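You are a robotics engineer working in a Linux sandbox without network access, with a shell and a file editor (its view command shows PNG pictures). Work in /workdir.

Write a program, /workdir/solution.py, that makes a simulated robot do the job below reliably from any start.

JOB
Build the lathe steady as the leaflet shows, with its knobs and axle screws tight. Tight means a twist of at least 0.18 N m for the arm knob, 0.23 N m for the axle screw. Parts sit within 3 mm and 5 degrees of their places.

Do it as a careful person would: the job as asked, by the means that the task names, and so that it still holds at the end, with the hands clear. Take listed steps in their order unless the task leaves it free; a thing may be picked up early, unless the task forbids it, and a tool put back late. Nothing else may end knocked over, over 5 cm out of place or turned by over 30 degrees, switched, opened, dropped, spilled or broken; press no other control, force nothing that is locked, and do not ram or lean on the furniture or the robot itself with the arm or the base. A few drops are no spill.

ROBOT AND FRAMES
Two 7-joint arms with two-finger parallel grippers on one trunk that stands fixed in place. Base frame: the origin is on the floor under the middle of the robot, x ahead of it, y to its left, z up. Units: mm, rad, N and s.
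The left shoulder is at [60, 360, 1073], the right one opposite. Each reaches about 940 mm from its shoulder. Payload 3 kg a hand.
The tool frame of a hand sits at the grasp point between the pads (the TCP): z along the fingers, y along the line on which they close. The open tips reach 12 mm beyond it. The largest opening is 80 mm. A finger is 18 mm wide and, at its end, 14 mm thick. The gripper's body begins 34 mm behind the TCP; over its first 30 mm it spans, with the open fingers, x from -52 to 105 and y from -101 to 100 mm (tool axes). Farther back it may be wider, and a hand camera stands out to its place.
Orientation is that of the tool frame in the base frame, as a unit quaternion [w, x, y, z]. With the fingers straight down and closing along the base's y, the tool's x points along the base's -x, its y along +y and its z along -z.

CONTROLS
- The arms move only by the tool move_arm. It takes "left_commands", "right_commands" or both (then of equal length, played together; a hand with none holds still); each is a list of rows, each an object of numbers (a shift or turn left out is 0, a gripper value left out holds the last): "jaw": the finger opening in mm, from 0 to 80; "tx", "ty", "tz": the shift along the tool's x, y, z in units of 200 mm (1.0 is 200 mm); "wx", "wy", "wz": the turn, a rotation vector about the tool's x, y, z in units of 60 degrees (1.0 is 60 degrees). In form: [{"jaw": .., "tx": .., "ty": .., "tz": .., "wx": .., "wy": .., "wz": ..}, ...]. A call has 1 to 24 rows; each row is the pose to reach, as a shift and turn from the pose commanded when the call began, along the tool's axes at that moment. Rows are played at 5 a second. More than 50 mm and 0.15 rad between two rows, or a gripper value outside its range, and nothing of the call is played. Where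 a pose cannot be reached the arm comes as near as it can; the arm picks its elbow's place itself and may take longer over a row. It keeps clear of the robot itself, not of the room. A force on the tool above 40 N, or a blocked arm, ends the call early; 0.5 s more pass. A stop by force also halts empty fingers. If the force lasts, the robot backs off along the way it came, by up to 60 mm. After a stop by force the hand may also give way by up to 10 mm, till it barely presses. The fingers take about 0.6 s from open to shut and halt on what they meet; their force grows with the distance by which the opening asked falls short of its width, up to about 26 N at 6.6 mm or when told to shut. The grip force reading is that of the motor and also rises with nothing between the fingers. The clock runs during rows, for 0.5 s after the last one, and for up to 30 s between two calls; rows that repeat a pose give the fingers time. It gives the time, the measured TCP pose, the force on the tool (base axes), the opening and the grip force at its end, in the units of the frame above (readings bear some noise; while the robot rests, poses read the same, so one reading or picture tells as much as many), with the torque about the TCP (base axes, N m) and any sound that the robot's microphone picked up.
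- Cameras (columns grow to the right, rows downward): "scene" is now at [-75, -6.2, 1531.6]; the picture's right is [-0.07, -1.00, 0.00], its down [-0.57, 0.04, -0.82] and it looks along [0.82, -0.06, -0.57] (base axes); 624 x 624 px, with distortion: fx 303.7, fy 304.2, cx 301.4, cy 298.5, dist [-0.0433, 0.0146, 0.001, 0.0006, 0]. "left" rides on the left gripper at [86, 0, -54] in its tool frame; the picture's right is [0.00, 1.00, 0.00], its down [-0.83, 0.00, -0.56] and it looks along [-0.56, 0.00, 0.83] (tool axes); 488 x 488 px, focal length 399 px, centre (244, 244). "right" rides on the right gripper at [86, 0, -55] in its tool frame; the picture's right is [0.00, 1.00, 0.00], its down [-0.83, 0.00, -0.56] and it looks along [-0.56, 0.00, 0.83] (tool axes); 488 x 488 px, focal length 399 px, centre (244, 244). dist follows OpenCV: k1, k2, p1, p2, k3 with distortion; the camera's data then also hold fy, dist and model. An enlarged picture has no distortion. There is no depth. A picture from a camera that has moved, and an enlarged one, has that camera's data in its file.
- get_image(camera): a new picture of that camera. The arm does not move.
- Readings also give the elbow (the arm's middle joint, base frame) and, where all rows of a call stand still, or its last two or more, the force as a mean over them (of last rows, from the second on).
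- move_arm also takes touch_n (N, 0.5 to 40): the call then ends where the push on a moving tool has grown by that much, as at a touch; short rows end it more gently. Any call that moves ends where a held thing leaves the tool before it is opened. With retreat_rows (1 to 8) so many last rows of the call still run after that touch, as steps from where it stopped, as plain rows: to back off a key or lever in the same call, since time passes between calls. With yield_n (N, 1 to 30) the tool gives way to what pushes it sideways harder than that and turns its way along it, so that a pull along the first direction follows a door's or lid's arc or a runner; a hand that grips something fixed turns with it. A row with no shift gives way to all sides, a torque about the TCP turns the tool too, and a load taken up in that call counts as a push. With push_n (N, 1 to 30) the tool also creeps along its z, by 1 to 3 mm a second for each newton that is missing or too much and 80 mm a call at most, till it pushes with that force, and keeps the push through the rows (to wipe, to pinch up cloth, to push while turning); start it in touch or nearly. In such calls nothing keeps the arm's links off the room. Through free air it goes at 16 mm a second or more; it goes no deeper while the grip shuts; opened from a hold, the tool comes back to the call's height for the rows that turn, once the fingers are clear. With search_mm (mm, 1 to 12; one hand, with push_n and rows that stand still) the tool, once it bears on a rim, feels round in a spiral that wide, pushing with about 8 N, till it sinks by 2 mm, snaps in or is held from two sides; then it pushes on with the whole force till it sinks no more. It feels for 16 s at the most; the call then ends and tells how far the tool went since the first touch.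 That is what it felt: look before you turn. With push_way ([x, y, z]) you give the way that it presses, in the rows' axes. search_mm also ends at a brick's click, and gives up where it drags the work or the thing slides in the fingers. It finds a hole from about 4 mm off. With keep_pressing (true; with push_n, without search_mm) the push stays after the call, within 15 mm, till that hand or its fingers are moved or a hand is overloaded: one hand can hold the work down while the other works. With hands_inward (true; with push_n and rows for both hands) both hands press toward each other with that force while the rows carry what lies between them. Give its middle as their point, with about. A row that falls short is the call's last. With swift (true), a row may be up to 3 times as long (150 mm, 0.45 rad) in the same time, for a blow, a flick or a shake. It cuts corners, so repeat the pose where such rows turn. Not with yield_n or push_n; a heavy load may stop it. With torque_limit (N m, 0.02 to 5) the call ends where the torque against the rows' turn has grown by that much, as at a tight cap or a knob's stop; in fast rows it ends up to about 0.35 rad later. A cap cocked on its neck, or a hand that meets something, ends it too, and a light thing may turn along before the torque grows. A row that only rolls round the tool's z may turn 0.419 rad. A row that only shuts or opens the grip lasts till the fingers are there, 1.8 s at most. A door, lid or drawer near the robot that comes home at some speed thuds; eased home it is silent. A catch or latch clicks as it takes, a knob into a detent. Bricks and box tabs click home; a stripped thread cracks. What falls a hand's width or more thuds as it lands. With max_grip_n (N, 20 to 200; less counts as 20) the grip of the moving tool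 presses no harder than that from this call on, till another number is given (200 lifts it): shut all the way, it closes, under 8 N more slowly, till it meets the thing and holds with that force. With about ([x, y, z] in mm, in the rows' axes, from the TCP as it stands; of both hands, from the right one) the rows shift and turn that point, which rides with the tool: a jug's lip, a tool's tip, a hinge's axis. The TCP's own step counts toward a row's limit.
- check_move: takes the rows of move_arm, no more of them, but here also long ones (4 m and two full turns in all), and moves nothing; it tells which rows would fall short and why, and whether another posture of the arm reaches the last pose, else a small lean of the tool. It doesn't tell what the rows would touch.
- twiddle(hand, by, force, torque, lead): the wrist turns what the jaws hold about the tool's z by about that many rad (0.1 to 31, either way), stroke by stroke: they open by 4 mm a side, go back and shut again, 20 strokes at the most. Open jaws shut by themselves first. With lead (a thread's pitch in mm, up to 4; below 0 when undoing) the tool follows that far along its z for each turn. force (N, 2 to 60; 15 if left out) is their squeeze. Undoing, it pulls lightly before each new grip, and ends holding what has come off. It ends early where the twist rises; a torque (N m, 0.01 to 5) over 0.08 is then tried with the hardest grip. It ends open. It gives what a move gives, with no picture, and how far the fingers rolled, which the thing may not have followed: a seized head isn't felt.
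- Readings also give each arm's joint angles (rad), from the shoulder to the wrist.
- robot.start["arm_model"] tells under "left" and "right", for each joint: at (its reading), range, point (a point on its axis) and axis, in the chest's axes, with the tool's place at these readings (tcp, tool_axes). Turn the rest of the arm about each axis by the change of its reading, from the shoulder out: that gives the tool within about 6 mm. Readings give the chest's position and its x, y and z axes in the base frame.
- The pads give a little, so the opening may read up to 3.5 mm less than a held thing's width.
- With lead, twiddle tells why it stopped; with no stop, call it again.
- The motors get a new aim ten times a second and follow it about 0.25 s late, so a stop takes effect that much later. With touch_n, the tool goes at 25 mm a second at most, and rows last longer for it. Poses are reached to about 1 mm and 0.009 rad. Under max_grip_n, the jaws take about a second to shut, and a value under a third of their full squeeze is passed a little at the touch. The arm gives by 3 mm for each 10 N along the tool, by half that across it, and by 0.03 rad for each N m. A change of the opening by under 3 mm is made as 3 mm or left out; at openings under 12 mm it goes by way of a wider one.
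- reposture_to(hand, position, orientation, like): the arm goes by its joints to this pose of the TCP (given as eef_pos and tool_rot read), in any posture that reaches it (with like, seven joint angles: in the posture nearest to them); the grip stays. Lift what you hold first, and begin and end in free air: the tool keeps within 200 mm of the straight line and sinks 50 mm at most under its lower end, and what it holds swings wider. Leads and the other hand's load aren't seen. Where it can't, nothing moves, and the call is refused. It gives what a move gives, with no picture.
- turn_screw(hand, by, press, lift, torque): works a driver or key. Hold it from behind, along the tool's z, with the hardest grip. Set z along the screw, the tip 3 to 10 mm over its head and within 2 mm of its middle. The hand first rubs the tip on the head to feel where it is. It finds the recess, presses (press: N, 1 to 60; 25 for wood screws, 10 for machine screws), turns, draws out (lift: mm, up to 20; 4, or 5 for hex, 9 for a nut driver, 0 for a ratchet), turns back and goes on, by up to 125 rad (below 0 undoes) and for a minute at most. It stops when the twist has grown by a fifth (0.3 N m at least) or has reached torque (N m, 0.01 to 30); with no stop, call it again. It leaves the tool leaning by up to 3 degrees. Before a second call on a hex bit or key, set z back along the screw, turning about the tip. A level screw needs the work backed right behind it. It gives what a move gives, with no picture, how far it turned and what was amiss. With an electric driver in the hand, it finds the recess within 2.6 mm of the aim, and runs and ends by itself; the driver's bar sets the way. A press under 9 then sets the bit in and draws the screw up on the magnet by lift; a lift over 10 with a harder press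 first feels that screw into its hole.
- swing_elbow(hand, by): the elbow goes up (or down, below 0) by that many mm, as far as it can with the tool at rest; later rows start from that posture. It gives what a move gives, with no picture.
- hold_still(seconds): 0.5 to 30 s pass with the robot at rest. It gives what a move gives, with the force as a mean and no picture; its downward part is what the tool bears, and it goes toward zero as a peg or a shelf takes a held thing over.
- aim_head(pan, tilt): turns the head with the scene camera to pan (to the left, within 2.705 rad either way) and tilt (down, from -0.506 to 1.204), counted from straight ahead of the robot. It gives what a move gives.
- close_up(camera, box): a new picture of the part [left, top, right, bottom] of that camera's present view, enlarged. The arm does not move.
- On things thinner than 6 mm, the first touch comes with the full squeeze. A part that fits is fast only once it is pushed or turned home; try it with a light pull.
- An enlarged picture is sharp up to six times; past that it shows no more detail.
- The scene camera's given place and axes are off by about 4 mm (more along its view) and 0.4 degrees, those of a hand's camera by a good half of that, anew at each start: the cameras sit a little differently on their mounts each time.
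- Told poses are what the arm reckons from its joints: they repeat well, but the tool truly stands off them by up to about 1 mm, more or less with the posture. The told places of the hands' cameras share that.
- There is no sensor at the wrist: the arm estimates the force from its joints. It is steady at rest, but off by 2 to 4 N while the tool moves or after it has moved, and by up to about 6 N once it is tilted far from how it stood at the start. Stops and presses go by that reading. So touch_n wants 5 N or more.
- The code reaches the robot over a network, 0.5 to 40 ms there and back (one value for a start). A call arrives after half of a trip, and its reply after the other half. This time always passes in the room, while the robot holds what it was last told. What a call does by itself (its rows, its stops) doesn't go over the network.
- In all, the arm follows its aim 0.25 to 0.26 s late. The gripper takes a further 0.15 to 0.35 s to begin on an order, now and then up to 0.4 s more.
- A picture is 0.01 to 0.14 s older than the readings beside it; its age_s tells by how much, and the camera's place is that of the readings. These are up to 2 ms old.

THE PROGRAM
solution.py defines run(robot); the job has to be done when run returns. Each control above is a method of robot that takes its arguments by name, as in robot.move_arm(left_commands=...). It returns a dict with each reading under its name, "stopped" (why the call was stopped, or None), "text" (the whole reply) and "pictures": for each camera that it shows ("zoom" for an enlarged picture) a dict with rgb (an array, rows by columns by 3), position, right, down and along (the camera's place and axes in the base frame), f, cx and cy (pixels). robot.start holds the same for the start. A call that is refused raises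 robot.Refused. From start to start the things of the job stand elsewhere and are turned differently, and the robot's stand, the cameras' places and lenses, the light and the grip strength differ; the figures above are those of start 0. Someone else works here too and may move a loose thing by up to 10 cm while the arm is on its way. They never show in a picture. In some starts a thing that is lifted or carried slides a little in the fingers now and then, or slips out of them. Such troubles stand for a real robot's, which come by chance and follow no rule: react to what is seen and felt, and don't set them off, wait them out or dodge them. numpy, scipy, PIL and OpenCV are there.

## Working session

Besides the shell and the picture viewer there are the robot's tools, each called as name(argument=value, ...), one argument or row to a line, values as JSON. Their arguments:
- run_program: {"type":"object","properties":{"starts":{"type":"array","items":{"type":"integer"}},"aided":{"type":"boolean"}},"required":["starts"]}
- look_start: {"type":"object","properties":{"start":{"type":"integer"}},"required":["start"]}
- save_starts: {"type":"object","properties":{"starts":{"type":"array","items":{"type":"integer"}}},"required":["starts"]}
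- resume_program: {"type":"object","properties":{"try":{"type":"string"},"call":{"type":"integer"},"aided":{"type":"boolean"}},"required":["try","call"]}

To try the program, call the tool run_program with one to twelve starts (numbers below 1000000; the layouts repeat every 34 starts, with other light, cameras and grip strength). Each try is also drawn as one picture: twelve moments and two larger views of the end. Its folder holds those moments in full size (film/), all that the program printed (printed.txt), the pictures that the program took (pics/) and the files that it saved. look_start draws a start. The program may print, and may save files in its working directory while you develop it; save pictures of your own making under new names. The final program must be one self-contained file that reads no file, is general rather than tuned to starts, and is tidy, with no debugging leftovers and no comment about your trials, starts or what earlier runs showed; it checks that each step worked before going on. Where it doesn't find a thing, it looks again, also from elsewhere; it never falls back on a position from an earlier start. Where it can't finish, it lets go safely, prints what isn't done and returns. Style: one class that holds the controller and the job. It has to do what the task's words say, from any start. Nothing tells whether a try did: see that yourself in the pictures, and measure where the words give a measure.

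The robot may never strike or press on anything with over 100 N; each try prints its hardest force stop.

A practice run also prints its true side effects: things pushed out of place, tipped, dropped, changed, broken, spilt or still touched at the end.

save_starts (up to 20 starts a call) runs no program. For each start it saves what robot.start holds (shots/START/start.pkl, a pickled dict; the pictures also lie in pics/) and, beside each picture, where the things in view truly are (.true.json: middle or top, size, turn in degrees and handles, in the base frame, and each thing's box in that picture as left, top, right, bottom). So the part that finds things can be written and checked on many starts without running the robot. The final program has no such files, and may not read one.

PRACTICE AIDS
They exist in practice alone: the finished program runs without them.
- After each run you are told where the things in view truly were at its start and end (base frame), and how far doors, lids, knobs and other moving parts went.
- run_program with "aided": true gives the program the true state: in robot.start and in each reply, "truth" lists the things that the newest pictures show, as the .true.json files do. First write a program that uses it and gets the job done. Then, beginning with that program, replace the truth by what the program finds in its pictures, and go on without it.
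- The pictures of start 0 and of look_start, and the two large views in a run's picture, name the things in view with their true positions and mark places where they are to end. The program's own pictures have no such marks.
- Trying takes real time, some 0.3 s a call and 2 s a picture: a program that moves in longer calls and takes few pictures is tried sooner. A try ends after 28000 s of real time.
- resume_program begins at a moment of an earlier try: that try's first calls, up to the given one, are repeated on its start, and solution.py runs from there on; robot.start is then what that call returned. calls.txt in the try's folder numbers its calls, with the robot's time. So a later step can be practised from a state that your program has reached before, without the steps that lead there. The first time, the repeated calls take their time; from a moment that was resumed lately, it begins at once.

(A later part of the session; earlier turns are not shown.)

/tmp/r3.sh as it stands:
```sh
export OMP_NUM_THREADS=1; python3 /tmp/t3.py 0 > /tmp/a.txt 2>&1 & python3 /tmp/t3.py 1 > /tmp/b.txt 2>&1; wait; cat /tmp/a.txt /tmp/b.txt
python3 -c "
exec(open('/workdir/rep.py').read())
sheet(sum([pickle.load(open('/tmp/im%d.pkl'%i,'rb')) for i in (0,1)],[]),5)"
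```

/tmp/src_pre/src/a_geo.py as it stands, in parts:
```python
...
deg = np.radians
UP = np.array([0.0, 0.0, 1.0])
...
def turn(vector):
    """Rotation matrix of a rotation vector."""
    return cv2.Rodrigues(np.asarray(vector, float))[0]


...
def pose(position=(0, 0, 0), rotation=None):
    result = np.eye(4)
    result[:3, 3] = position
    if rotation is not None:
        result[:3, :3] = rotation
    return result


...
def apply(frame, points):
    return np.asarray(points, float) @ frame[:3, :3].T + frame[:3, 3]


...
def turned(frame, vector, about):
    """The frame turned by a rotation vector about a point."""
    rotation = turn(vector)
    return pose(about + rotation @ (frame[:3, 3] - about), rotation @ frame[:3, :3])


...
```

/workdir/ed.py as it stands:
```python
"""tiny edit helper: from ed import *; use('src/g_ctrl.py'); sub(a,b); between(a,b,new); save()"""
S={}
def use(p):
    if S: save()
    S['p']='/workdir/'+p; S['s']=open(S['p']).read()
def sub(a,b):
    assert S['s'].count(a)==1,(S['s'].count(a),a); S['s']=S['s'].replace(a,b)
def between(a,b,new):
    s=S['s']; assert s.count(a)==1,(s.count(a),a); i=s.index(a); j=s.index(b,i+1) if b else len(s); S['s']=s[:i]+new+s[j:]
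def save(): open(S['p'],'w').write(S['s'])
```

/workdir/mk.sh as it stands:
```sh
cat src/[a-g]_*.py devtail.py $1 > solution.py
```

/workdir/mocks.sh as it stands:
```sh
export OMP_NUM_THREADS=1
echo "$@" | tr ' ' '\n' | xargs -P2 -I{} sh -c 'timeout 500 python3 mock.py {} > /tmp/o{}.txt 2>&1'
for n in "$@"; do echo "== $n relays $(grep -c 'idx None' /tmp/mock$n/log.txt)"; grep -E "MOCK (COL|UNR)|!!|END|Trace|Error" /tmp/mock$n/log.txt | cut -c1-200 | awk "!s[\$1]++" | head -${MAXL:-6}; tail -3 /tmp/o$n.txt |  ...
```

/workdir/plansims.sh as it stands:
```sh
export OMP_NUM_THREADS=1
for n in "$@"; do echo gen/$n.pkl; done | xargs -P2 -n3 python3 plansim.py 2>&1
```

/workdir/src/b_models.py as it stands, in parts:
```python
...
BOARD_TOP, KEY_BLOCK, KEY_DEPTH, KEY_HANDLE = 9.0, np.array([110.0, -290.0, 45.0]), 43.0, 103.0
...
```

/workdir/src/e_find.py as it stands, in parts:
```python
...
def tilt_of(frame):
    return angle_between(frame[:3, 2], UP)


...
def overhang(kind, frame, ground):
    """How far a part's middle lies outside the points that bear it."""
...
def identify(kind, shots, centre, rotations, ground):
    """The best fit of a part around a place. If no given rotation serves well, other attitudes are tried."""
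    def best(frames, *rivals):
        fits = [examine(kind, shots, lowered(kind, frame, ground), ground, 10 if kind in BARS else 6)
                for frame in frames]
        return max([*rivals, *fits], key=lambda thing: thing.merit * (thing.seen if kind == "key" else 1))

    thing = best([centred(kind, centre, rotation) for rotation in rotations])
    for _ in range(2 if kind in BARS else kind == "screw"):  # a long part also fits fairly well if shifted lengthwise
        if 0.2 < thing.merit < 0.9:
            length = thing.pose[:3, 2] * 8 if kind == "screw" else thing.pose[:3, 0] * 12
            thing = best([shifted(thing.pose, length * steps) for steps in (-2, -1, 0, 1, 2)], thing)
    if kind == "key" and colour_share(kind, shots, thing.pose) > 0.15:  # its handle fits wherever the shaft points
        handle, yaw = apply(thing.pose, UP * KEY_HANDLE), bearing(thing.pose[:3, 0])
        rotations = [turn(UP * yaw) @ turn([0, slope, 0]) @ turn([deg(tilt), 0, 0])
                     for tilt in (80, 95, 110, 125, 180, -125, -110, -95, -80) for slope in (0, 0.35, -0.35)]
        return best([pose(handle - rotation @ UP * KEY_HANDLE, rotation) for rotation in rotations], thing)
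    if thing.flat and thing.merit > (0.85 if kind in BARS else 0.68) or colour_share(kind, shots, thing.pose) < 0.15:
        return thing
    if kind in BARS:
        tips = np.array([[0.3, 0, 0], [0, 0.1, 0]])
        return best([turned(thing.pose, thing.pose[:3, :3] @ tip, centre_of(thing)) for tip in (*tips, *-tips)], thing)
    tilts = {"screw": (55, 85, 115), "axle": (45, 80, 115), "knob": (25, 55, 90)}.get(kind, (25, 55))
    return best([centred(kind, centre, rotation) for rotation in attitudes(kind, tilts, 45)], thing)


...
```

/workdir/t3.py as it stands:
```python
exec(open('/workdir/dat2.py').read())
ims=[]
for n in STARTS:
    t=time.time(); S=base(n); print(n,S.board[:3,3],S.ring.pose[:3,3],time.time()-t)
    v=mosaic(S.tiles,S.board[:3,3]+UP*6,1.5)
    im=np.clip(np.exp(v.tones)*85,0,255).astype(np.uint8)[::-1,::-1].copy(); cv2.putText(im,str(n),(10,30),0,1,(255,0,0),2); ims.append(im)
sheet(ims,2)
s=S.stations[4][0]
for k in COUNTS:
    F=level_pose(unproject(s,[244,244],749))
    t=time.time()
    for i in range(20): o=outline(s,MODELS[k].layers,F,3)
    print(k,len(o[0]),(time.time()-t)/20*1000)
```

```bash
cd /workdir; cat /tmp/t3.py; sed -n 205,300p src/e_find.py
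```

```text
exec(open('/workdir/rep.py').read())
import re,sys
IM=[]
def crop(tiles,t):
    c=apply(t.pose,UP*75); g=min([tiles[i:i+4] for i in range(0,len(tiles),4)],key=lambda g:np.linalg.norm((g[0].frame[:3,3]-c)[:2])); out=np.zeros((301,301,3),np.uint8)
    for s in g:
        s.screen=None; im=s.image.astype(np.uint8).copy()
        for u in project(s,apply(t.pose,outline(s,MODELS['key'].layers,t.pose,6)[0])): cv2.circle(im,(int(u[0]+.5),int(u[1]+.5)),1,(255,255,0),-1)
        v,p=plan_view(s,im,c,90,0.6); m=in_view(s,p,-2); out[:v.shape[0],:v.shape[1]][m[:301,:301]]=v[:301,:301][m[:301,:301]]
    return out
for run in [['032_start68','032_start72'],['032_start74','032_start75','035_start79']][int(sys.argv[1])]:
    P=pics(run); out=[]
    ends=[int(l.split()[0]) for l in open(f'runs/{run}/log.txt') if re.search(r'^ *\d+ +[\d.]+ +key \[.*t\d+ m',l)][:2 if run[-2:]=="72" else 5]+[581]*(run[-2:]=='68')
    for e in ends:
        cs=[c for c in P if e-22<c<=e and 'zoom' in P[c]][-12:]
        if len(cs)<8: continue
        b=at(run,cs[0],cs[0]); b.flops=[]; b.held=None; b.key.stowed=False; b.loose=[t for t in b.loose if t.kind!='key']; tiles=[]
        for c in cs:
            p=picture(P[c])
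            T=cam(p)@inverse(pose([86,0,-54.5],np.array([[0,1,0],[-.829,0,-.559],[-.559,0,.829]]).T))
            b.tool=lambda hand:T; b.jaw=lambda hand:80; b.call=lambda *a,**k:{'pictures':{'zoom':p}}
            tiles.append(b.look('right',[0,0,1,1]))
        b.take_stock([tiles[i:i+4] for i in range(0,len(tiles),4)])
        out.append(' '.join('%s t%d m%.2f'%(centre_of(t).round().astype(int),np.degrees(tilt_of(t.pose)),t.merit) for t in b.loose if t.kind=='key'))
        for t in b.loose:
            if t.kind=='key':
                sh=max(tiles,key=lambda s:in_view(s,apply(t.pose,MODELS['key'].skin)).mean()-np.linalg.norm(project(s,centre_of(t))-s.size/2)/2000); sh.screen=None
                IM.append(crop(tiles,t))
    print(run[-2:],' | '.join(out),flush=True)

if IM: pickle.dump(IM,open('/tmp/im%s.pkl'%sys.argv[1],'wb'))
    half = int((70 if kind in (*BARS, "key") else 32) / step)
    frame, body = centred(kind, np.zeros(3), rotation), np.zeros((2 * half + 1,) * 2, np.uint8)
    for solid in MODELS[kind].solids:
        paint(body, apply(frame, solid.cloud)[:, 1::-1] / step + half)
    around = cv2.dilate(body, np.ones((7, 7), np.uint8)).astype(np.float32) - body
    if kind in DISCS and rotation[2, 2] > 0.9:
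        cv2.circle(body, (half, half), int((3 if kind == "washer" else 10) / step), 0, -1)
    return (body / body.sum() - around / around.sum()).astype(np.float32)


def mosaic(shots, level):
    """The tones of pictures that were taken from one place, as seen from above on a level."""
    middle = np.mean([unproject(shot, (shot.size - 1) / 2, level) for shot in shots], 0)
    view = None
    for shot in shots:
        colours, points = plan_view(shot, shot.tones, middle, 250, 2)
        seen = in_view(shot, points, -4)
        view = view or Bag(tones=colours, points=points, seen=seen, step=2, eye=shot.frame[:3, 3])
        view.tones[seen], view.seen = colours[seen], view.seen | seen
    return view


def footprint(solids, view, margin):
    """The mask of solids in a view from above."""
    mask, level = np.zeros(view.seen.shape, np.uint8), view.points[0, 0, 2]
    for solid in solids:
        points = view.eye + (solid.cloud - view.eye) * (level - view.eye[2]) / (solid.cloud[:, 2:] - view.eye[2])
        paint(mask, (points - view.points[0, 0])[:, 1::-1] / view.step)
    return widen(mask, int(np.ceil(margin / view.step))) > 0


def sightings(kind, view, ground, known, count):
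    """Places that look like a part: (strength, centre, likely rotations). `known` solids are left out."""
    rotations = attitudes(kind, [180] if kind == "key" else REST_TILTS[kind], 10 if kind in BARS else 15)
    rise = height_at(ground.wide, view.points) - view.points[..., 2]
    vacant = view.seen & ~footprint(known, view, 2) & (rise > -25)
    evidence = (likeness(kind, view.tones) * vacant).astype(np.float32)
    answers = np.array([cv2.filter2D(evidence, -1, stencil(kind, rotation, view.step)) for rotation in rotations])
    best = answers.max(0) * (vacant & (rise < 60))
    for _ in range(count):
        peak = np.unravel_index(best.argmax(), best.shape)
        order = np.argsort(-answers[(slice(None), *peak)])
        chosen = [*order[:2], *[index for index in order if rotations[index][2, 2] > 0.9][:1]]
        centre = view.points[peak]
        lift = height_at(ground.narrow, centre) + (6 if kind in PINS else MODELS[kind].middle[2]) - centre[2]
        centre_seen = centre + (view.eye - centre) * lift / (view.eye - centre)[2]
        yield best[peak], centre_seen, [rotations[index] for index in set(chosen)]
        best[np.linalg.norm(view.points - centre, axis=-1) < (40 if kind in BARS else 14)] = 0


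def facing(shots, point, kind):
    """The shots that show some of a part around a point."""
    margin = 200 if kind == "key" else 25
    return [shot for shot in shots if (np.abs(project(shot, point) - shot.size / 2) < shot.size / 2 + margin).all()]


def overlap(first, second):
    """Whether two fits claim the same room."""
    near = np.linalg.norm(centre_of(first) - centre_of(second))
    return near < (25 if first.kind in BARS else 7 if "screw" in (first.kind, second.kind) else 15)


def disproved(thing, phantoms):
    """Whether a find is like one that a closer look has not borne out."""
    return any(other.kind == thing.kind and thing.merit < min(other.merit + 0.1, 0.75)
               and np.linalg.norm(centre_of(thing) - centre_of(other)) < 20 for other in phantoms)


def find_parts(kind, wanted, shots, views, ground, known, phantoms):
    """The best `wanted` loose parts of a kind."""
    found, tried = [], []
    places = [place for view in views for place in sightings(kind, view, ground, known, wanted + 6)]
    for strength, centre, rotations in sorted(places, key=lambda place: -place[0]):
        sure = [centre_of(thing) for thing in found if thing.merit > SURE[kind]]
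        if strength < 0.08 or len(tried) > wanted + 12 or len(sure) >= wanted:
            break
        if all(np.hypot(*(centre - spot)[:2]) > 8 for spot in tried + sure) and facing(shots, centre, kind):
            tried.append(centre)
            thing = identify(kind, facing(shots, centre, kind), centre, rotations, ground)
            rivals = [other.merit for other in found if overlap(thing, other)]
            if thing.merit > max([0.3, *rivals]) and not disproved(thing, phantoms):
                found = [other for other in found if not overlap(thing, other)] + [thing]
    return sorted(found, key=lambda thing: -thing.merit)[:wanted]


def key_stand(board, yaw):
    """The pose of the key, upright in its block."""
    return level_pose(apply(board, KEY_BLOCK - UP * KEY_DEPTH), yaw)


def fit_key(shots, board, frame):
    """The fit of the key, which can lean and turn in its block, from about this pose."""
    def settled(start):
        for reach in (6, 4, 2):
            found = fit(shots, MODELS["key"].layers, start, [0.4, 0.4, 0.5, 0.04, 0.04, 0.2], reach, UP * 22, slack)
            start = found.pose
```

```bash
cd /workdir; cat > /tmp/t4.py <<'EOF'
src=open('/tmp/t3.py').read()
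src=src.replace("[['032_start68','032_start72'],['032_start74','032_start75','035_start79']][int(sys.argv[1])]","['035_start79']")
src=src.replace("IM=[]","""IM=[]
_ex=examine
def examine(kind,shots,frame,ground,reach,known=False):
    t=_ex(kind,shots,frame,ground,reach,known)
    if kind=='key': print('  start t%d'%np.degrees(tilt_of(frame)),apply(frame,UP*103).round(),'->',apply(t.pose,UP*103).round(),apply(t.pose,UP*0).round(),'t%d m%.2f seen %d flat %s oh %.1f'%(np.degrees(tilt_of(t.pose)),t.merit,t.seen,t.flat,overhang(kind,t.pose,ground)))
    return t
import builtins
""")
exec(src)
EOF
cat rep.py | head -40; OMP_NUM_THREADS=1 python3 /tmp/t4.py 5 2>&1 | tail -70
```

```text
# replay of a real run's pictures: b = at(run, call) -> Builder with the last saved state <= call, whose look() gives that call's picture
exec(open('/workdir/dev.py').read())
import pickle
np.set_printoptions(precision=2, suppress=True, linewidth=200)
def picture(f):
    p=json.load(open(f[:-4]+'.json')); p['rgb']=np.array(Image.open(f).convert('RGB')); return p
def cam(p):
    U,_,V=np.linalg.svd(np.c_[p['right'],p['down'],p['along']]); return pose(p['position'],U@V)
def pics(run):
    calls=[(int(l.split()[0]),l.split()[3]) for l in open(f'/workdir/runs/{run}/calls.txt') if l.split()[3] in('get_image','close_up')]
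    files=[f for f in sorted(glob.glob(f'/workdir/runs/{run}/pics/*.png'),key=lambda f:int(os.path.basename(f).split('_')[0])) if not os.path.basename(f).startswith('000')]
    return dict(zip([c for c,_ in calls],files))
def at(run,call,state=None,jaw=40):
    b=Builder.__new__(Builder); b.resets=[]; b.phantoms=[]
    for f in sorted(glob.glob(f'/workdir/runs/{run}/state*.pkl')):
        if int(f[-8:-4])<=(state or call):
            s=pickle.load(open(f,'rb')); bench=s.pop('bench'); vars(b).update(s)
            if bench is not None: b.bench=bench.astype(np.float32)
    f=pics(run)[call]; b.hand='left' if 'left' in os.path.basename(f) else 'right'; p=picture(f)
    T=cam(p)@inverse(pose([86,0,-54.5],np.array([[0,1,0],[-.829,0,-.559],[-.559,0,.829]]).T))
    b.tool=lambda hand:T; b.jaw=lambda hand:jaw
    b.call=lambda *a,**k:{'pictures':{'left':p,'right':p,'zoom':p}}
    return b
def survey(run, first=18, state=None):
    """the Builder after the survey, and the stations of tiles"""
    P=pics(run); calls=[c for c in P if c>=first and 'zoom' in P[c]][:24]
    b=at(run,calls[0],state or int(sorted(glob.glob(f'/workdir/runs/{run}/state*.pkl'))[0][-8:-4])); tiles=[]
    starts={h:picture(f'/workdir/runs/{run}/pics/000_{h}.png') for h in HANDS}
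    for k,c in enumerate(calls):
        hand=STATIONS[k//4][0]; p=picture(P[c])
        T=cam(p)@inverse(pose([86,0,-54.5],np.array([[0,1,0],[-.829,0,-.559],[-.559,0,.829]]).T))
        b.tool=lambda hand:T; b.jaw=lambda hand:80; b.call=lambda *a,**k:{'pictures':{'zoom':p}}
        tiles.append(b.look(hand,[0,0,1,1]))
    return b,[tiles[i:i+4] for i in range(0,24,4)]
  start t122 [ 819. -495.  775.] -> [ 814. -497.  775.] [ 824. -411.  832.] t123 m0.00 seen 0 flat False oh inf
  start t122 [ 819. -495.  769.] -> [ 815. -490.  771.] [ 869. -419.  822.] t119 m0.00 seen 0 flat False oh 31.3
  start t109 [ 819. -495.  762.] -> [ 818. -497.  762.] [ 841. -404.  799.] t111 m0.00 seen 0 flat False oh 42.0
  start t108 [ 819. -495.  774.] -> [ 814. -495.  778.] [ 841. -399.  804.] t104 m0.00 seen 0 flat False oh inf
  start t108 [ 819. -495.  769.] -> [ 817. -494.  763.] [ 854. -410.  810.] t116 m0.00 seen 0 flat False oh 31.8
  start t94 [ 819. -495.  787.] -> [ 817. -493.  792.] [ 847. -394.  791.] t89 m0.00 seen 0 flat False oh 44.3
  start t94 [ 819. -495.  772.] -> [ 816. -495.  769.] [ 849. -398.  784.] t97 m0.00 seen 0 flat False oh 12.1
  start t94 [ 819. -495.  789.] -> [ 822. -494.  795.] [ 848. -395.  789.] t86 m0.00 seen 0 flat False oh 41.0
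  start t80 [ 819. -495.  814.] -> [ 818. -493.  816.] [ 845. -396.  793.] t76 m0.00 seen 0 flat False oh 46.3
  start t80 [ 819. -495.  813.] -> [ 820. -493.  815.] [ 858. -400.  794.] t77 m0.00 seen 0 flat False oh 42.9
  start t80 [ 819. -495.  773.] -> [ 815. -495.  771.] [ 841. -397.  759.] t83 m0.00 seen 0 flat False oh 45.9
  start t179 [ 800. -481.  788.] -> [ 797. -475.  788.] [ 797. -476.  891.] t179 m0.00 seen 0 flat False oh 13.5
  start t179 [ 800. -481.  788.] -> [ 798. -482.  788.] [ 800. -481.  891.] t178 m0.00 seen 0 flat False oh 19.1
  start t80 [ 797. -475.  789.] -> [ 793. -477.  793.] [ 748. -565.  765.] t74 m0.00 seen 0 flat False oh inf
  start t80 [ 797. -475.  800.] -> [ 793. -475.  799.] [ 750. -568.  785.] t81 m0.00 seen 0 flat False oh 48.0
  start t80 [ 797. -475.  781.] -> [ 793. -477.  781.] [ 738. -562.  763.] t80 m0.00 seen 0 flat False oh 46.2
  start t94 [ 797. -475.  788.] -> [ 795. -476.  790.] [ 747. -567.  793.] t91 m0.00 seen 0 flat False oh inf
  start t94 [ 797. -475.  800.] -> [ 793. -475.  800.] [ 742. -564.  808.] t94 m0.00 seen 0 flat False oh 48.3
  start t94 [ 797. -475.  781.] -> [ 794. -475.  782.] [ 749. -567.  788.] t93 m0.00 seen 0 flat False oh 48.1
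  start t109 [ 797. -475.  790.] -> [ 794. -477.  787.] [ 749. -560.  829.] t113 m0.00 seen 0 flat False oh 44.9
  start t108 [ 797. -475.  802.] -> [ 793. -478.  795.] [ 737. -550.  844.] t118 m0.00 seen 0 flat False oh 40.9
  start t108 [ 797. -475.  784.] -> [ 792. -475.  780.] [ 758. -563.  822.] t114 m0.00 seen 0 flat False oh 45.3
  start t124 [ 797. -475.  791.] -> [ 793. -477.  793.] [ 753. -553.  849.] t123 m0.00 seen 0 flat False oh 42.9
  start t122 [ 797. -475.  803.] -> [ 795. -479.  800.] [ 738. -536.  863.] t127 m0.00 seen 0 flat False oh 35.8
  start t122 [ 797. -475.  785.] -> [ 790. -476.  786.] [ 771. -562.  839.] t120 m0.00 seen 0 flat False oh 45.7
  start t179 [ 797. -475.  788.] -> [ 797. -475.  788.] [ 796. -475.  891.] t179 m0.00 seen 0 flat False oh 12.7
  start t159 [ 797. -475.  800.] -> [ 794. -474.  799.] [ 768. -458.  898.] t162 m0.00 seen 0 flat False oh 16.2
  start t159 [ 797. -475.  782.] -> [ 795. -474.  783.] [ 831. -492.  878.] t156 m0.00 seen 0 flat False oh 31.0
  start t124 [ 797. -475.  791.] -> [ 792. -476.  794.] [ 842. -404.  848.] t121 m0.00 seen 0 flat False oh inf
  start t122 [ 797. -475.  803.] -> [ 789. -475.  807.] [ 816. -387.  854.] t116 m0.00 seen 0 flat False oh inf
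  start t122 [ 797. -475.  783.] -> [ 791. -475.  786.] [ 854. -411.  836.] t118 m0.00 seen 0 flat False oh 42.8
  start t109 [ 797. -475.  790.] -> [ 795. -477.  786.] [ 836. -394.  830.] t115 m0.00 seen 0 flat False oh 34.6
  start t108 [ 797. -475.  801.] -> [ 791. -475.  801.] [ 827. -385.  835.] t109 m0.00 seen 0 flat False oh 54.9
  start t108 [ 797. -475.  781.] -> [ 792. -477.  778.] [ 848. -400.  816.] t111 m0.00 seen 0 flat False oh 34.4
  start t94 [ 797. -475.  788.] -> [ 796. -475.  787.] [ 839. -382.  799.] t96 m0.00 seen 0 flat False oh 37.0
  start t94 [ 797. -475.  800.] -> [ 793. -474.  810.] [ 847. -388.  794.] t80 m0.00 seen 0 flat False oh 49.9
  start t94 [ 797. -475.  788.] -> [ 792. -476.  789.] [ 847. -389.  795.] t93 m0.00 seen 0 flat False oh 50.6
  start t80 [ 797. -475.  789.] -> [ 794. -475.  793.] [ 842. -388.  765.] t74 m0.00 seen 0 flat False oh inf
  start t80 [ 797. -475.  813.] -> [ 794. -478.  816.] [ 846. -393.  792.] t76 m0.00 seen 0 flat False oh 49.1
  start t80 [ 797. -475.  782.] -> [ 796. -475.  779.] [ 841. -383.  768.] t83 m0.00 seen 0 flat False oh 38.5
  start t179 [ 784. -485.  760.] -> [ 782. -486.  760.] [ 782. -484.  863.] t179 m0.00 seen 0 flat False oh 0.0
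  start t179 [ 784. -485.  760.] -> [ 782. -484.  760.] [ 784. -484.  863.] t178 m0.00 seen 0 flat False oh 0.0
  start t80 [ 782. -486.  761.] -> [ 783. -486.  761.] [ 854. -559.  742.] t79 m0.00 seen 0 flat False oh 0.0
  start t80 [ 782. -486.  768.] -> [ 785. -483.  768.] [ 857. -555.  752.] t80 m0.00 seen 0 flat False oh 51.5
  start t80 [ 782. -486.  773.] -> [ 781. -483.  772.] [ 847. -561.  757.] t81 m0.00 seen 0 flat False oh 43.4
  start t94 [ 782. -486.  760.] -> [ 786. -485.  757.] [ 855. -559.  773.] t99 m0.00 seen 0 flat False oh 33.0
  start t94 [ 782. -486.  770.] -> [ 783. -483.  768.] [ 852. -559.  780.] t96 m0.00 seen 0 flat False oh 53.0
  start t94 [ 782. -486.  772.] -> [ 780. -483.  773.] [ 855. -554.  780.] t93 m0.00 seen 0 flat False oh 45.7
  start t109 [ 782. -486.  762.] -> [ 781. -483.  774.] [ 853. -557.  783.] t95 m0.00 seen 0 flat False oh 54.3
  start t108 [ 782. -486.  772.] -> [ 786. -487.  771.] [ 843. -565.  807.] t110 m0.00 seen 0 flat False oh 53.3
  start t108 [ 782. -486.  774.] -> [ 780. -484.  774.] [ 856. -544.  808.] t109 m0.00 seen 0 flat False oh 50.2
  start t124 [ 782. -486.  763.] -> [ 784. -483.  766.] [ 844. -549.  819.] t120 m0.00 seen 0 flat False oh 43.6
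  start t122 [ 782. -486.  771.] -> [ 783. -482.  774.] [ 827. -562.  823.] t118 m0.00 seen 0 flat False oh 35.1
  start t122 [ 782. -486.  781.] -> [ 782. -483.  783.] [ 857. -532.  834.] t119 m0.00 seen 0 flat False oh 47.7
  start t179 [ 782. -486.  760.] -> [ 784. -483.  760.] [ 781. -484.  863.] t178 m0.00 seen 0 flat False oh 0.0
  start t159 [ 782. -486.  770.] -> [ 782. -480.  772.] [ 754. -514.  865.] t154 m0.00 seen 0 flat False oh 0.0
  start t159 [ 782. -486.  772.] -> [ 782. -479.  772.] [ 807. -456.  869.] t160 m0.00 seen 0 flat False oh 0.9
  start t124 [ 782. -486.  768.] -> [ 782. -483.  764.] [ 727. -427.  831.] t130 m0.00 seen 0 flat False oh 9.3
  start t122 [ 782. -486.  773.] -> [ 783. -479.  772.] [ 710. -435.  830.] t124 m0.00 seen 0 flat False oh 15.6
  start t122 [ 782. -486.  775.] -> [ 784. -486.  778.] [ 740. -406.  827.] t118 m0.00 seen 0 flat False oh 24.9
  start t109 [ 782. -486.  775.] -> [ 781. -481.  771.] [ 715. -415.  815.] t115 m0.00 seen 0 flat False oh 13.7
  start t108 [ 782. -486.  774.] -> [ 782. -480.  775.] [ 703. -421.  805.] t106 m0.00 seen 0 flat False oh 15.9
  start t108 [ 782. -486.  776.] -> [ 782. -483.  775.] [ 723. -406.  811.] t110 m0.00 seen 0 flat False oh 15.1
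  start t94 [ 782. -486.  782.] -> [ 784. -484.  777.] [ 712. -414.  797.] t101 m0.00 seen 0 flat False oh 17.1
  start t94 [ 782. -486.  782.] -> [ 784. -482.  776.] [ 710. -413.  798.] t102 m0.00 seen 0 flat False oh 16.9
  start t94 [ 782. -486.  782.] -> [ 778. -483.  781.] [ 712. -405.  793.] t96 m0.00 seen 0 flat False oh 18.0
  start t80 [ 782. -486.  790.] -> [ 781. -484.  792.] [ 712. -411.  769.] t77 m0.00 seen 0 flat False oh 0.0
  start t80 [ 782. -486.  789.] -> [ 784. -485.  780.] [ 719. -406.  782.] t90 m0.00 seen 0 flat False oh 0.0
  start t80 [ 782. -486.  789.] -> [ 781. -483.  790.] [ 703. -417.  772.] t80 m0.00 seen 0 flat False oh 0.0
79 
```

```bash
cd /workdir; OMP_NUM_THREADS=1 python3 /tmp/t4.py 5 > /tmp/t4.txt 2>&1; wc -l /tmp/t4.txt; grep -v "m0.00" /tmp/t4.txt | head -40; echo; head -32 /tmp/t4.txt
```

```text
407 /tmp/t4.txt
  start t122 [ 791. -502.  770.] -> [ 789. -498.  774.] [ 763. -413.  827.] t120 m0.25 seen 277 flat False oh 39.6
  start t122 [ 790. -501.  770.] -> [ 789. -499.  771.] [ 764. -413.  823.] t120 m0.26 seen 278 flat False oh 37.7
  start t159 [ 767. -498.  769.] -> [ 769. -498.  773.] [ 734. -514.  868.] t158 m0.05 seen 206 flat False oh 9.5
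  start t122 [ 791. -502.  770.] -> [ 789. -498.  774.] [ 763. -413.  827.] t120 m0.25 seen 277 flat False oh 39.6
  start t122 [ 790. -501.  770.] -> [ 789. -499.  771.] [ 764. -413.  823.] t120 m0.26 seen 278 flat False oh 37.7
  start t159 [ 767. -498.  769.] -> [ 769. -498.  773.] [ 734. -514.  868.] t158 m0.05 seen 206 flat False oh 9.5
79 

  start t179 [ 794. -497.  760.] -> [ 791. -502.  760.] [ 791. -502.  863.] t179 m0.00 seen 0 flat False oh 1.5
  start t179 [ 794. -497.  760.] -> [ 791. -495.  760.] [ 792. -498.  863.] t178 m0.00 seen 0 flat False oh 0.0
  start t80 [ 791. -502.  760.] -> [ 790. -501.  761.] [ 791. -602.  742.] t79 m0.00 seen 0 flat False oh 0.2
  start t80 [ 791. -502.  770.] -> [ 790. -500.  766.] [ 795. -603.  759.] t86 m0.00 seen 0 flat False oh 46.7
  start t80 [ 791. -502.  771.] -> [ 791. -501.  770.] [ 787. -602.  755.] t81 m0.00 seen 0 flat False oh 55.6
  start t94 [ 791. -502.  760.] -> [ 791. -502.  759.] [ 792. -605.  769.] t95 m0.00 seen 0 flat False oh 46.4
  start t94 [ 791. -502.  772.] -> [ 788. -498.  772.] [ 788. -601.  780.] t93 m0.00 seen 0 flat False oh 45.8
  start t94 [ 791. -502.  772.] -> [ 790. -499.  774.] [ 793. -602.  778.] t92 m0.00 seen 0 flat False oh inf
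  start t109 [ 791. -502.  762.] -> [ 792. -501.  762.] [ 793. -598.  798.] t110 m0.00 seen 0 flat False oh 44.0
  start t108 [ 791. -502.  774.] -> [ 788. -499.  772.] [ 776. -595.  810.] t111 m0.00 seen 0 flat False oh 47.9
  start t108 [ 791. -502.  774.] -> [ 791. -501.  777.] [ 806. -600.  804.] t105 m0.00 seen 0 flat False oh inf
  start t124 [ 791. -502.  763.] -> [ 791. -501.  765.] [ 791. -587.  821.] t123 m0.00 seen 0 flat False oh 41.1
  start t122 [ 791. -502.  773.] -> [ 789. -500.  773.] [ 770. -584.  829.] t122 m0.00 seen 0 flat False oh 41.1
  start t122 [ 791. -502.  775.] -> [ 788. -500.  775.] [ 809. -584.  830.] t122 m0.00 seen 0 flat False oh 46.3
  start t179 [ 791. -502.  760.] -> [ 791. -503.  760.] [ 787. -499.  863.] t176 m0.00 seen 0 flat False oh 0.0
  start t159 [ 791. -502.  772.] -> [ 788. -498.  772.] [ 753. -500.  869.] t160 m0.00 seen 0 flat False oh 10.4
  start t159 [ 791. -502.  772.] -> [ 791. -502.  772.] [ 824. -499.  869.] t161 m0.00 seen 0 flat False oh 14.6
  start t124 [ 791. -502.  758.] -> [ 792. -502.  756.] [ 790. -420.  819.] t127 m0.00 seen 0 flat False oh 27.0
  start t122 [ 791. -502.  770.] -> [ 789. -498.  774.] [ 763. -413.  827.] t120 m0.25 seen 277 flat False oh 39.6
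  start t122 [ 791. -502.  770.] -> [ 790. -501.  767.] [ 806. -421.  830.] t128 m0.00 seen 0 flat False oh 33.3
  start t109 [ 791. -502.  758.] -> [ 792. -502.  754.] [ 783. -408.  797.] t114 m0.00 seen 0 flat False oh 0.0
  start t108 [ 791. -502.  770.] -> [ 786. -501.  770.] [ 771. -405.  803.] t108 m0.00 seen 0 flat False oh 11.3
  start t108 [ 791. -502.  770.] -> [ 791. -501.  767.] [ 797. -406.  807.] t112 m0.00 seen 0 flat False oh 44.1
  start t94 [ 791. -502.  758.] -> [ 790. -500.  764.] [ 787. -397.  762.] t88 m0.00 seen 0 flat False oh 1.3
  start t94 [ 791. -502.  771.] -> [ 788. -499.  771.] [ 784. -396.  776.] t93 m0.00 seen 0 flat False oh 0.0
  start t94 [ 791. -502.  771.] -> [ 786. -500.  767.] [ 792. -399.  784.] t99 m0.00 seen 0 flat False oh 0.0
  start t80 [ 791. -502.  769.] -> [ 790. -499.  763.] [ 787. -396.  762.] t89 m0.00 seen 0 flat False oh 1.4
  start t80 [ 791. -502.  773.] -> [ 787. -499.  771.] [ 790. -397.  760.] t83 m0.00 seen 0 flat False oh 1.4
  start t80 [ 791. -502.  779.] -> [ 785. -502.  781.] [ 782. -402.  757.] t76 m0.00 seen 0 flat False oh 0.0
  start t179 [ 782. -500.  760.] -> [ 790. -501.  761.] [ 780. -504.  863.] t174 m0.00 seen 0 flat False oh 0.0
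  start t179 [ 782. -500.  760.] -> [ 785. -496.  760.] [ 790. -503.  863.] t175 m0.00 seen 0 flat False oh 0.0
  start t80 [ 790. -501.  760.] -> [ 790. -501.  761.] [ 791. -602.  742.] t79 m0.00 seen 0 flat False oh 0.0
```

```bash
cd /workdir; cat > /tmp/e.py <<'EOF'
from ed import *
use('src/e_find.py')
sub("""        return best([pose(handle - rotation @ UP * KEY_HANDLE, rotation) for rotation in rotations], thing)
""","""        thing = best([pose(handle - rotation @ UP * KEY_HANDLE, rotation) for rotation in rotations], thing)
        handle, axis = apply(thing.pose, UP * KEY_HANDLE), thing.pose[:3, 0]
        return best([turned(thing.pose, axis * angle, handle) for angle in (0, 0.05, -0.05, 0.1, -0.1)], thing)
""")
save()
EOF
PYTHONPATH=. python3 /tmp/e.py; ./mk.sh; OMP_NUM_THREADS=1 python3 /tmp/t4.py 5 > /tmp/t4.txt 2>&1; wc -l /tmp/t4.txt; grep -v "m0.00" /tmp/t4.txt | head -20
```

```text
477 /tmp/t4.txt
  start t122 [ 791. -502.  770.] -> [ 789. -498.  774.] [ 763. -413.  827.] t120 m0.25 seen 277 flat False oh 39.6
  start t120 [ 789. -498.  774.] -> [ 788. -497.  774.] [ 763. -411.  825.] t119 m0.27 seen 284 flat False oh 40.3
  start t118 [ 789. -498.  774.] -> [ 789. -498.  774.] [ 763. -411.  824.] t118 m0.27 seen 283 flat False oh 41.0
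  start t123 [ 789. -498.  774.] -> [ 788. -498.  774.] [ 763. -411.  824.] t119 m0.28 seen 280 flat False oh 40.6
  start t115 [ 789. -498.  774.] -> [ 789. -498.  774.] [ 763. -411.  824.] t118 m0.29 seen 284 flat False oh 40.6
  start t126 [ 789. -498.  774.] -> [ 789. -498.  774.] [ 763. -414.  828.] t121 m0.25 seen 279 flat False oh 39.2
  start t122 [ 790. -501.  770.] -> [ 789. -499.  771.] [ 764. -413.  823.] t120 m0.26 seen 278 flat False oh 37.7
  start t120 [ 789. -499.  772.] -> [ 789. -497.  774.] [ 763. -411.  824.] t119 m0.27 seen 282 flat False oh 40.5
  start t117 [ 789. -499.  772.] -> [ 789. -498.  774.] [ 763. -411.  824.] t118 m0.29 seen 284 flat False oh 40.6
  start t122 [ 789. -499.  773.] -> [ 787. -496.  776.] [ 762. -411.  830.] t121 m0.26 seen 280 flat False oh 36.2
  start t115 [ 789. -499.  772.] -> [ 789. -497.  770.] [ 764. -411.  820.] t119 m0.28 seen 282 flat False oh 39.8
  start t125 [ 789. -499.  773.] -> [ 788. -498.  774.] [ 763. -414.  828.] t121 m0.25 seen 279 flat False oh 40.0
  start t159 [ 767. -498.  769.] -> [ 769. -498.  773.] [ 734. -514.  868.] t158 m0.05 seen 206 flat False oh 9.5
  start t158 [ 769. -498.  773.] -> [ 756. -505.  760.] [ 756. -505.  863.] t179 m0.11 seen 192 flat True oh 2.8
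  start t158 [ 769. -498.  774.] -> [ 753. -504.  760.] [ 753. -504.  863.] t179 m0.17 seen 192 flat True oh 1.9
  start t122 [ 791. -502.  770.] -> [ 789. -498.  774.] [ 763. -413.  827.] t120 m0.25 seen 277 flat False oh 39.6
  start t120 [ 789. -498.  774.] -> [ 788. -497.  774.] [ 763. -411.  825.] t119 m0.27 seen 284 flat False oh 40.3
  start t118 [ 789. -498.  774.] -> [ 789. -498.  774.] [ 763. -411.  824.] t118 m0.27 seen 283 flat False oh 41.0
  start t123 [ 789. -498.  774.] -> [ 788. -498.  774.] [ 763. -411.  824.] t119 m0.28 seen 280 flat False oh 40.6
  start t115 [ 789. -498.  774.] -> [ 789. -498.  774.] [ 763. -411.  824.] t118 m0.29 seen 284 flat False oh 40.6
```

```bash
cd /workdir; grep -nE "key" runs/035_start79/log.txt | cut -c1-220 | head -20; sed -n 100,148p src/e_find.py
```

```text
6:  49   64.6  fit_key [ 865.4 -389.4  752.4] tilt2.3>-140 yaw89.9 match 0.89/360
7:  49   64.6  fit_key [ 865.4 -389.3  753. ] tilt2.5>-142 yaw90.0 match 0.88/359
8:  49   64.6  stock: ring [ 755.  -112.8  749. ] tilt0.0>0 yaw-90.0 key [ 865.4 -389.3  753. ] tilt2.5>-142 yaw90.0 missing {}
16:  49   64.6      key
37: 106  188.6  fit_key [ 865.4 -389.6  753. ] tilt2.6>-152 yaw89.7 match 0.85/129
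38: 106  188.6  stock: ring [ 724.2 -129.   748.9] tilt0.0>-35 yaw-63.5 key [ 865.4 -389.6  753. ] tilt2.6>-152 yaw89.7 missing {}
46: 106  188.6      key
560: 900 1712.1  >take_key
561: 902 1716.1   fit_key [ 864.9 -389.7  752. ] tilt2.0>-117 yaw90.0 match 0.90/161
565: 909 1729.8  !! tighten_screw RuntimeError('the key has swung in the fingers') 
567: 909 1729.8  >return_key
569: 912 1735.1   fit return_key d [ 0.1  -1.13  0.  ] r [-0. -0. -0.] match 0.94/70
585: 938 1764.9   fit return_key d [-0.16 -0.96  0.  ] r [-0. -0. -0.] match 0.91/68
594: 954 1787.5   fit_key [ 865.7 -388.9  750.9] tilt2.3>-115 yaw89.8 match 0.30/159
595: 954 1787.5   !! return_key RuntimeError('the key is not in its block') 
599: 974 1815.5  fit_key [ 864.1 -390.1  751.1] tilt2.9>19 yaw89.2 match 0.35/382
600: 974 1815.5  stock: ring [ 721.8 -130.2  749.4] tilt0.0>-42 yaw-68.7 key [ 865.3 -389.6  751. ] tilt0.0>0 yaw89.9 missing {}
608: 974 1815.5      key [ 780 -451  779] t99 m0.73;
609: 974 1815.5 >add key
610: 974 1815.5  <plan PLAN idx None cost 11.6 | key [ 769.7 -395.2  788.8] tilt99.4>-79 yaw10.4 m0.73 | pick right [ 779.3 -447.1  790.1] yaw100 lean1>169 g(-99, 90)[ 0.  -9.9 51.9] open21 | put right [ 640.6 -552.1  75


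def centre_of(thing):
    return apply(thing.pose, MODELS[thing.kind].middle)


def tilt_of(frame):
    return angle_between(frame[:3, 2], UP)


def terrain(heights):
    """A height map with a narrowed and a widened copy, which allow for errors beside steps."""
    return Bag(exact=heights, narrow=-widen(-heights, 2), wide=widen(heights, 2))


def lowered(kind, frame, ground):
    """The frame moved up or down till the part touches the ground."""
    return shifted(frame, -UP * headroom(ground.narrow, frame, MODELS[kind].skin))


def overhang(kind, frame, ground):
    """How far a part's middle lies outside the points that bear it."""
    points = apply(frame, MODELS[kind].skin)
    borne = points[points[:, 2] - height_at(ground.wide, points) < 2, :2]
    if len(borne) < 2:
        return np.inf
    middle = apply(frame, MODELS[kind].middle)[:2]
    return max(0.0, -cv2.pointPolygonTest(cv2.convexHull((borne - middle).astype(np.float32)), (0, 0), True))


def attitudes(kind, tilts, step):
    """Rotations of a part with these tilts, about every so many degrees around."""
    found = []
    for tilt in tilts:
        span = 360 if tilt % 180 or kind in BARS else {"knob": 60, "key": 180}.get(kind, 1)
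        spin = turn(UP * deg({"knob": 30, "key": 90}.get(kind, 0)))
        found += [turn(UP * yaw) @ turn([0, deg(tilt), 0]) @ spin for yaw in deg(np.arange(0, span, step))]
    return found


def levelled(kind, frame):
    """The frame turned to the nearest tilt that the part can have on level ground."""
    if kind in DISCS and frame[2, 2] < 0:
        frame = flipped(frame, MODELS[kind].middle[2])
    tilt = deg(min(REST_TILTS[kind], key=lambda rest: abs(deg(rest) - tilt_of(frame))))
    axis = heading(bearing(frame[:3, 2])) * np.sin(tilt) + UP * np.cos(tilt)
    return turned(frame, swing(frame[:3, 2], axis), apply(frame, MODELS[kind].middle))
```

```bash
cd /workdir; cat > /tmp/e.py <<'EOF'
from ed import *
use('src/e_find.py')
between("""        rotations = [turn(UP * yaw) @ turn([0, slope, 0])""","""    if thing.flat and thing.merit > (0.85""","""        rotations = [turn(UP * (yaw + spin)) @ turn([0, slope, 0]) @ turn([deg(tilt), 0, 0])
                     for tilt in (80, 95, 112, 180, -112, -95, -80)
                     for spin, slope in ((0, 0), (0.16, 0), (-0.16, 0), (0, 0.35), (0, -0.35))]
        return best([pose(handle - rotation @ UP * KEY_HANDLE, rotation) for rotation in rotations], thing)
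""")
save()
EOF
cat ed.py; PYTHONPATH=. python3 /tmp/e.py; sed -n 186,198p src/e_find.py
```

```text
"""tiny edit helper: from ed import *; use('src/g_ctrl.py'); sub(a,b); between(a,b,new); save()"""
S={}
def use(p):
    if S: save()
    S['p']='/workdir/'+p; S['s']=open(S['p']).read()
def sub(a,b):
    assert S['s'].count(a)==1,(S['s'].count(a),a); S['s']=S['s'].replace(a,b)
def between(a,b,new):
    s=S['s']; assert s.count(a)==1,(s.count(a),a); i=s.index(a); j=s.index(b,i+1) if b else len(s); S['s']=s[:i]+new+s[j:]
def save(): open(S['p'],'w').write(S['s'])
        if 0.2 < thing.merit < 0.9:
            length = thing.pose[:3, 2] * 8 if kind == "screw" else thing.pose[:3, 0] * 12
            thing = best([shifted(thing.pose, length * steps) for steps in (-2, -1, 0, 1, 2)], thing)
    if kind == "key" and colour_share(kind, shots, thing.pose) > 0.15:  # its handle fits wherever the shaft points
        handle, yaw = apply(thing.pose, UP * KEY_HANDLE), bearing(thing.pose[:3, 0])
        rotations = [turn(UP * (yaw + spin)) @ turn([0, slope, 0]) @ turn([deg(tilt), 0, 0])
                     for tilt in (80, 95, 112, 180, -112, -95, -80)
                     for spin, slope in ((0, 0), (0.16, 0), (-0.16, 0), (0, 0.35), (0, -0.35))]
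        return best([pose(handle - rotation @ UP * KEY_HANDLE, rotation) for rotation in rotations], thing)
    if thing.flat and thing.merit > (0.85 if kind in BARS else 0.68) or colour_share(kind, shots, thing.pose) < 0.15:
        return thing
    if kind in BARS:
        tips = np.array([[0.3, 0, 0], [0, 0.1, 0]])
```

```bash
cd /workdir; ./mk.sh; time bash /tmp/r3.sh
```

```text
68 [ 788 -347  772] t90 m0.63 | [ 789 -344  773] t90 m0.79 | [ 793 -342  784] t101 m0.78 | [ 803 -346  785] t104 m0.69 | [ 701 -257  814] t166 m0.62
72 [ 782 -443  774] t90 m0.62 | [ 781 -442  771] t90 m0.63
74 [ 813 -341  780] t104 m0.53 | [ 813 -341  780] t104 m0.56 | [ 794 -267  759] t81 m0.80 | [ 691 -158  783] t105 m0.61
75 [ 707 -423  774] t107 m0.77 | [ 708 -422  775] t110 m0.73 | [ 679 -439  770] t90 m0.35 | [ 727 -405  832] t179 m0.33 | [ 629 -527  746] t86 m0.69
79 [ 779 -448  780] t98 m0.59
real	4m11.659s
user	7m31.830s
sys	0m0.475s
```

```bash
cd /workdir; rm -rf src_bak16; cp -r src src_bak16; ./mk.sh; time ./mocks.sh 1005 1012
```

```text
== 1005 relays 11
 811 1400.7 END undone [] real 70 cpu 70
== 1012 relays 7
 768 1351.4 END undone [] real 67 cpu 66
real	1m10.752s
user	2m14.739s
sys	0m0.720s
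```

```bash
cd /workdir; time ./plansims.sh 2001 2002 2003 2004 2005 2006 | cut -c1-200 | tail -20
```

```text
2004.pkl ok 11s wa slide ar wa kn kn ax ax wh sc sc sc
2001.pkl ok 16s wa slide ar wa kn kn ax ax PUSH-wheel sc sc sc
2005.pkl ok 9s wa slide ar ar wa kn kn ax wh sc sc sc
2002.pkl ok 9s slide ar wa kn kn ax sc PINCH sc sc
2006.pkl ok 9s wa slide ar wa kn ax ax ax sc
2003.pkl ok 11s slide ar ar wa kn kn kn ax ax ax ax sc sc
real	0m37.386s
user	1m5.570s
sys	0m1.397s
```

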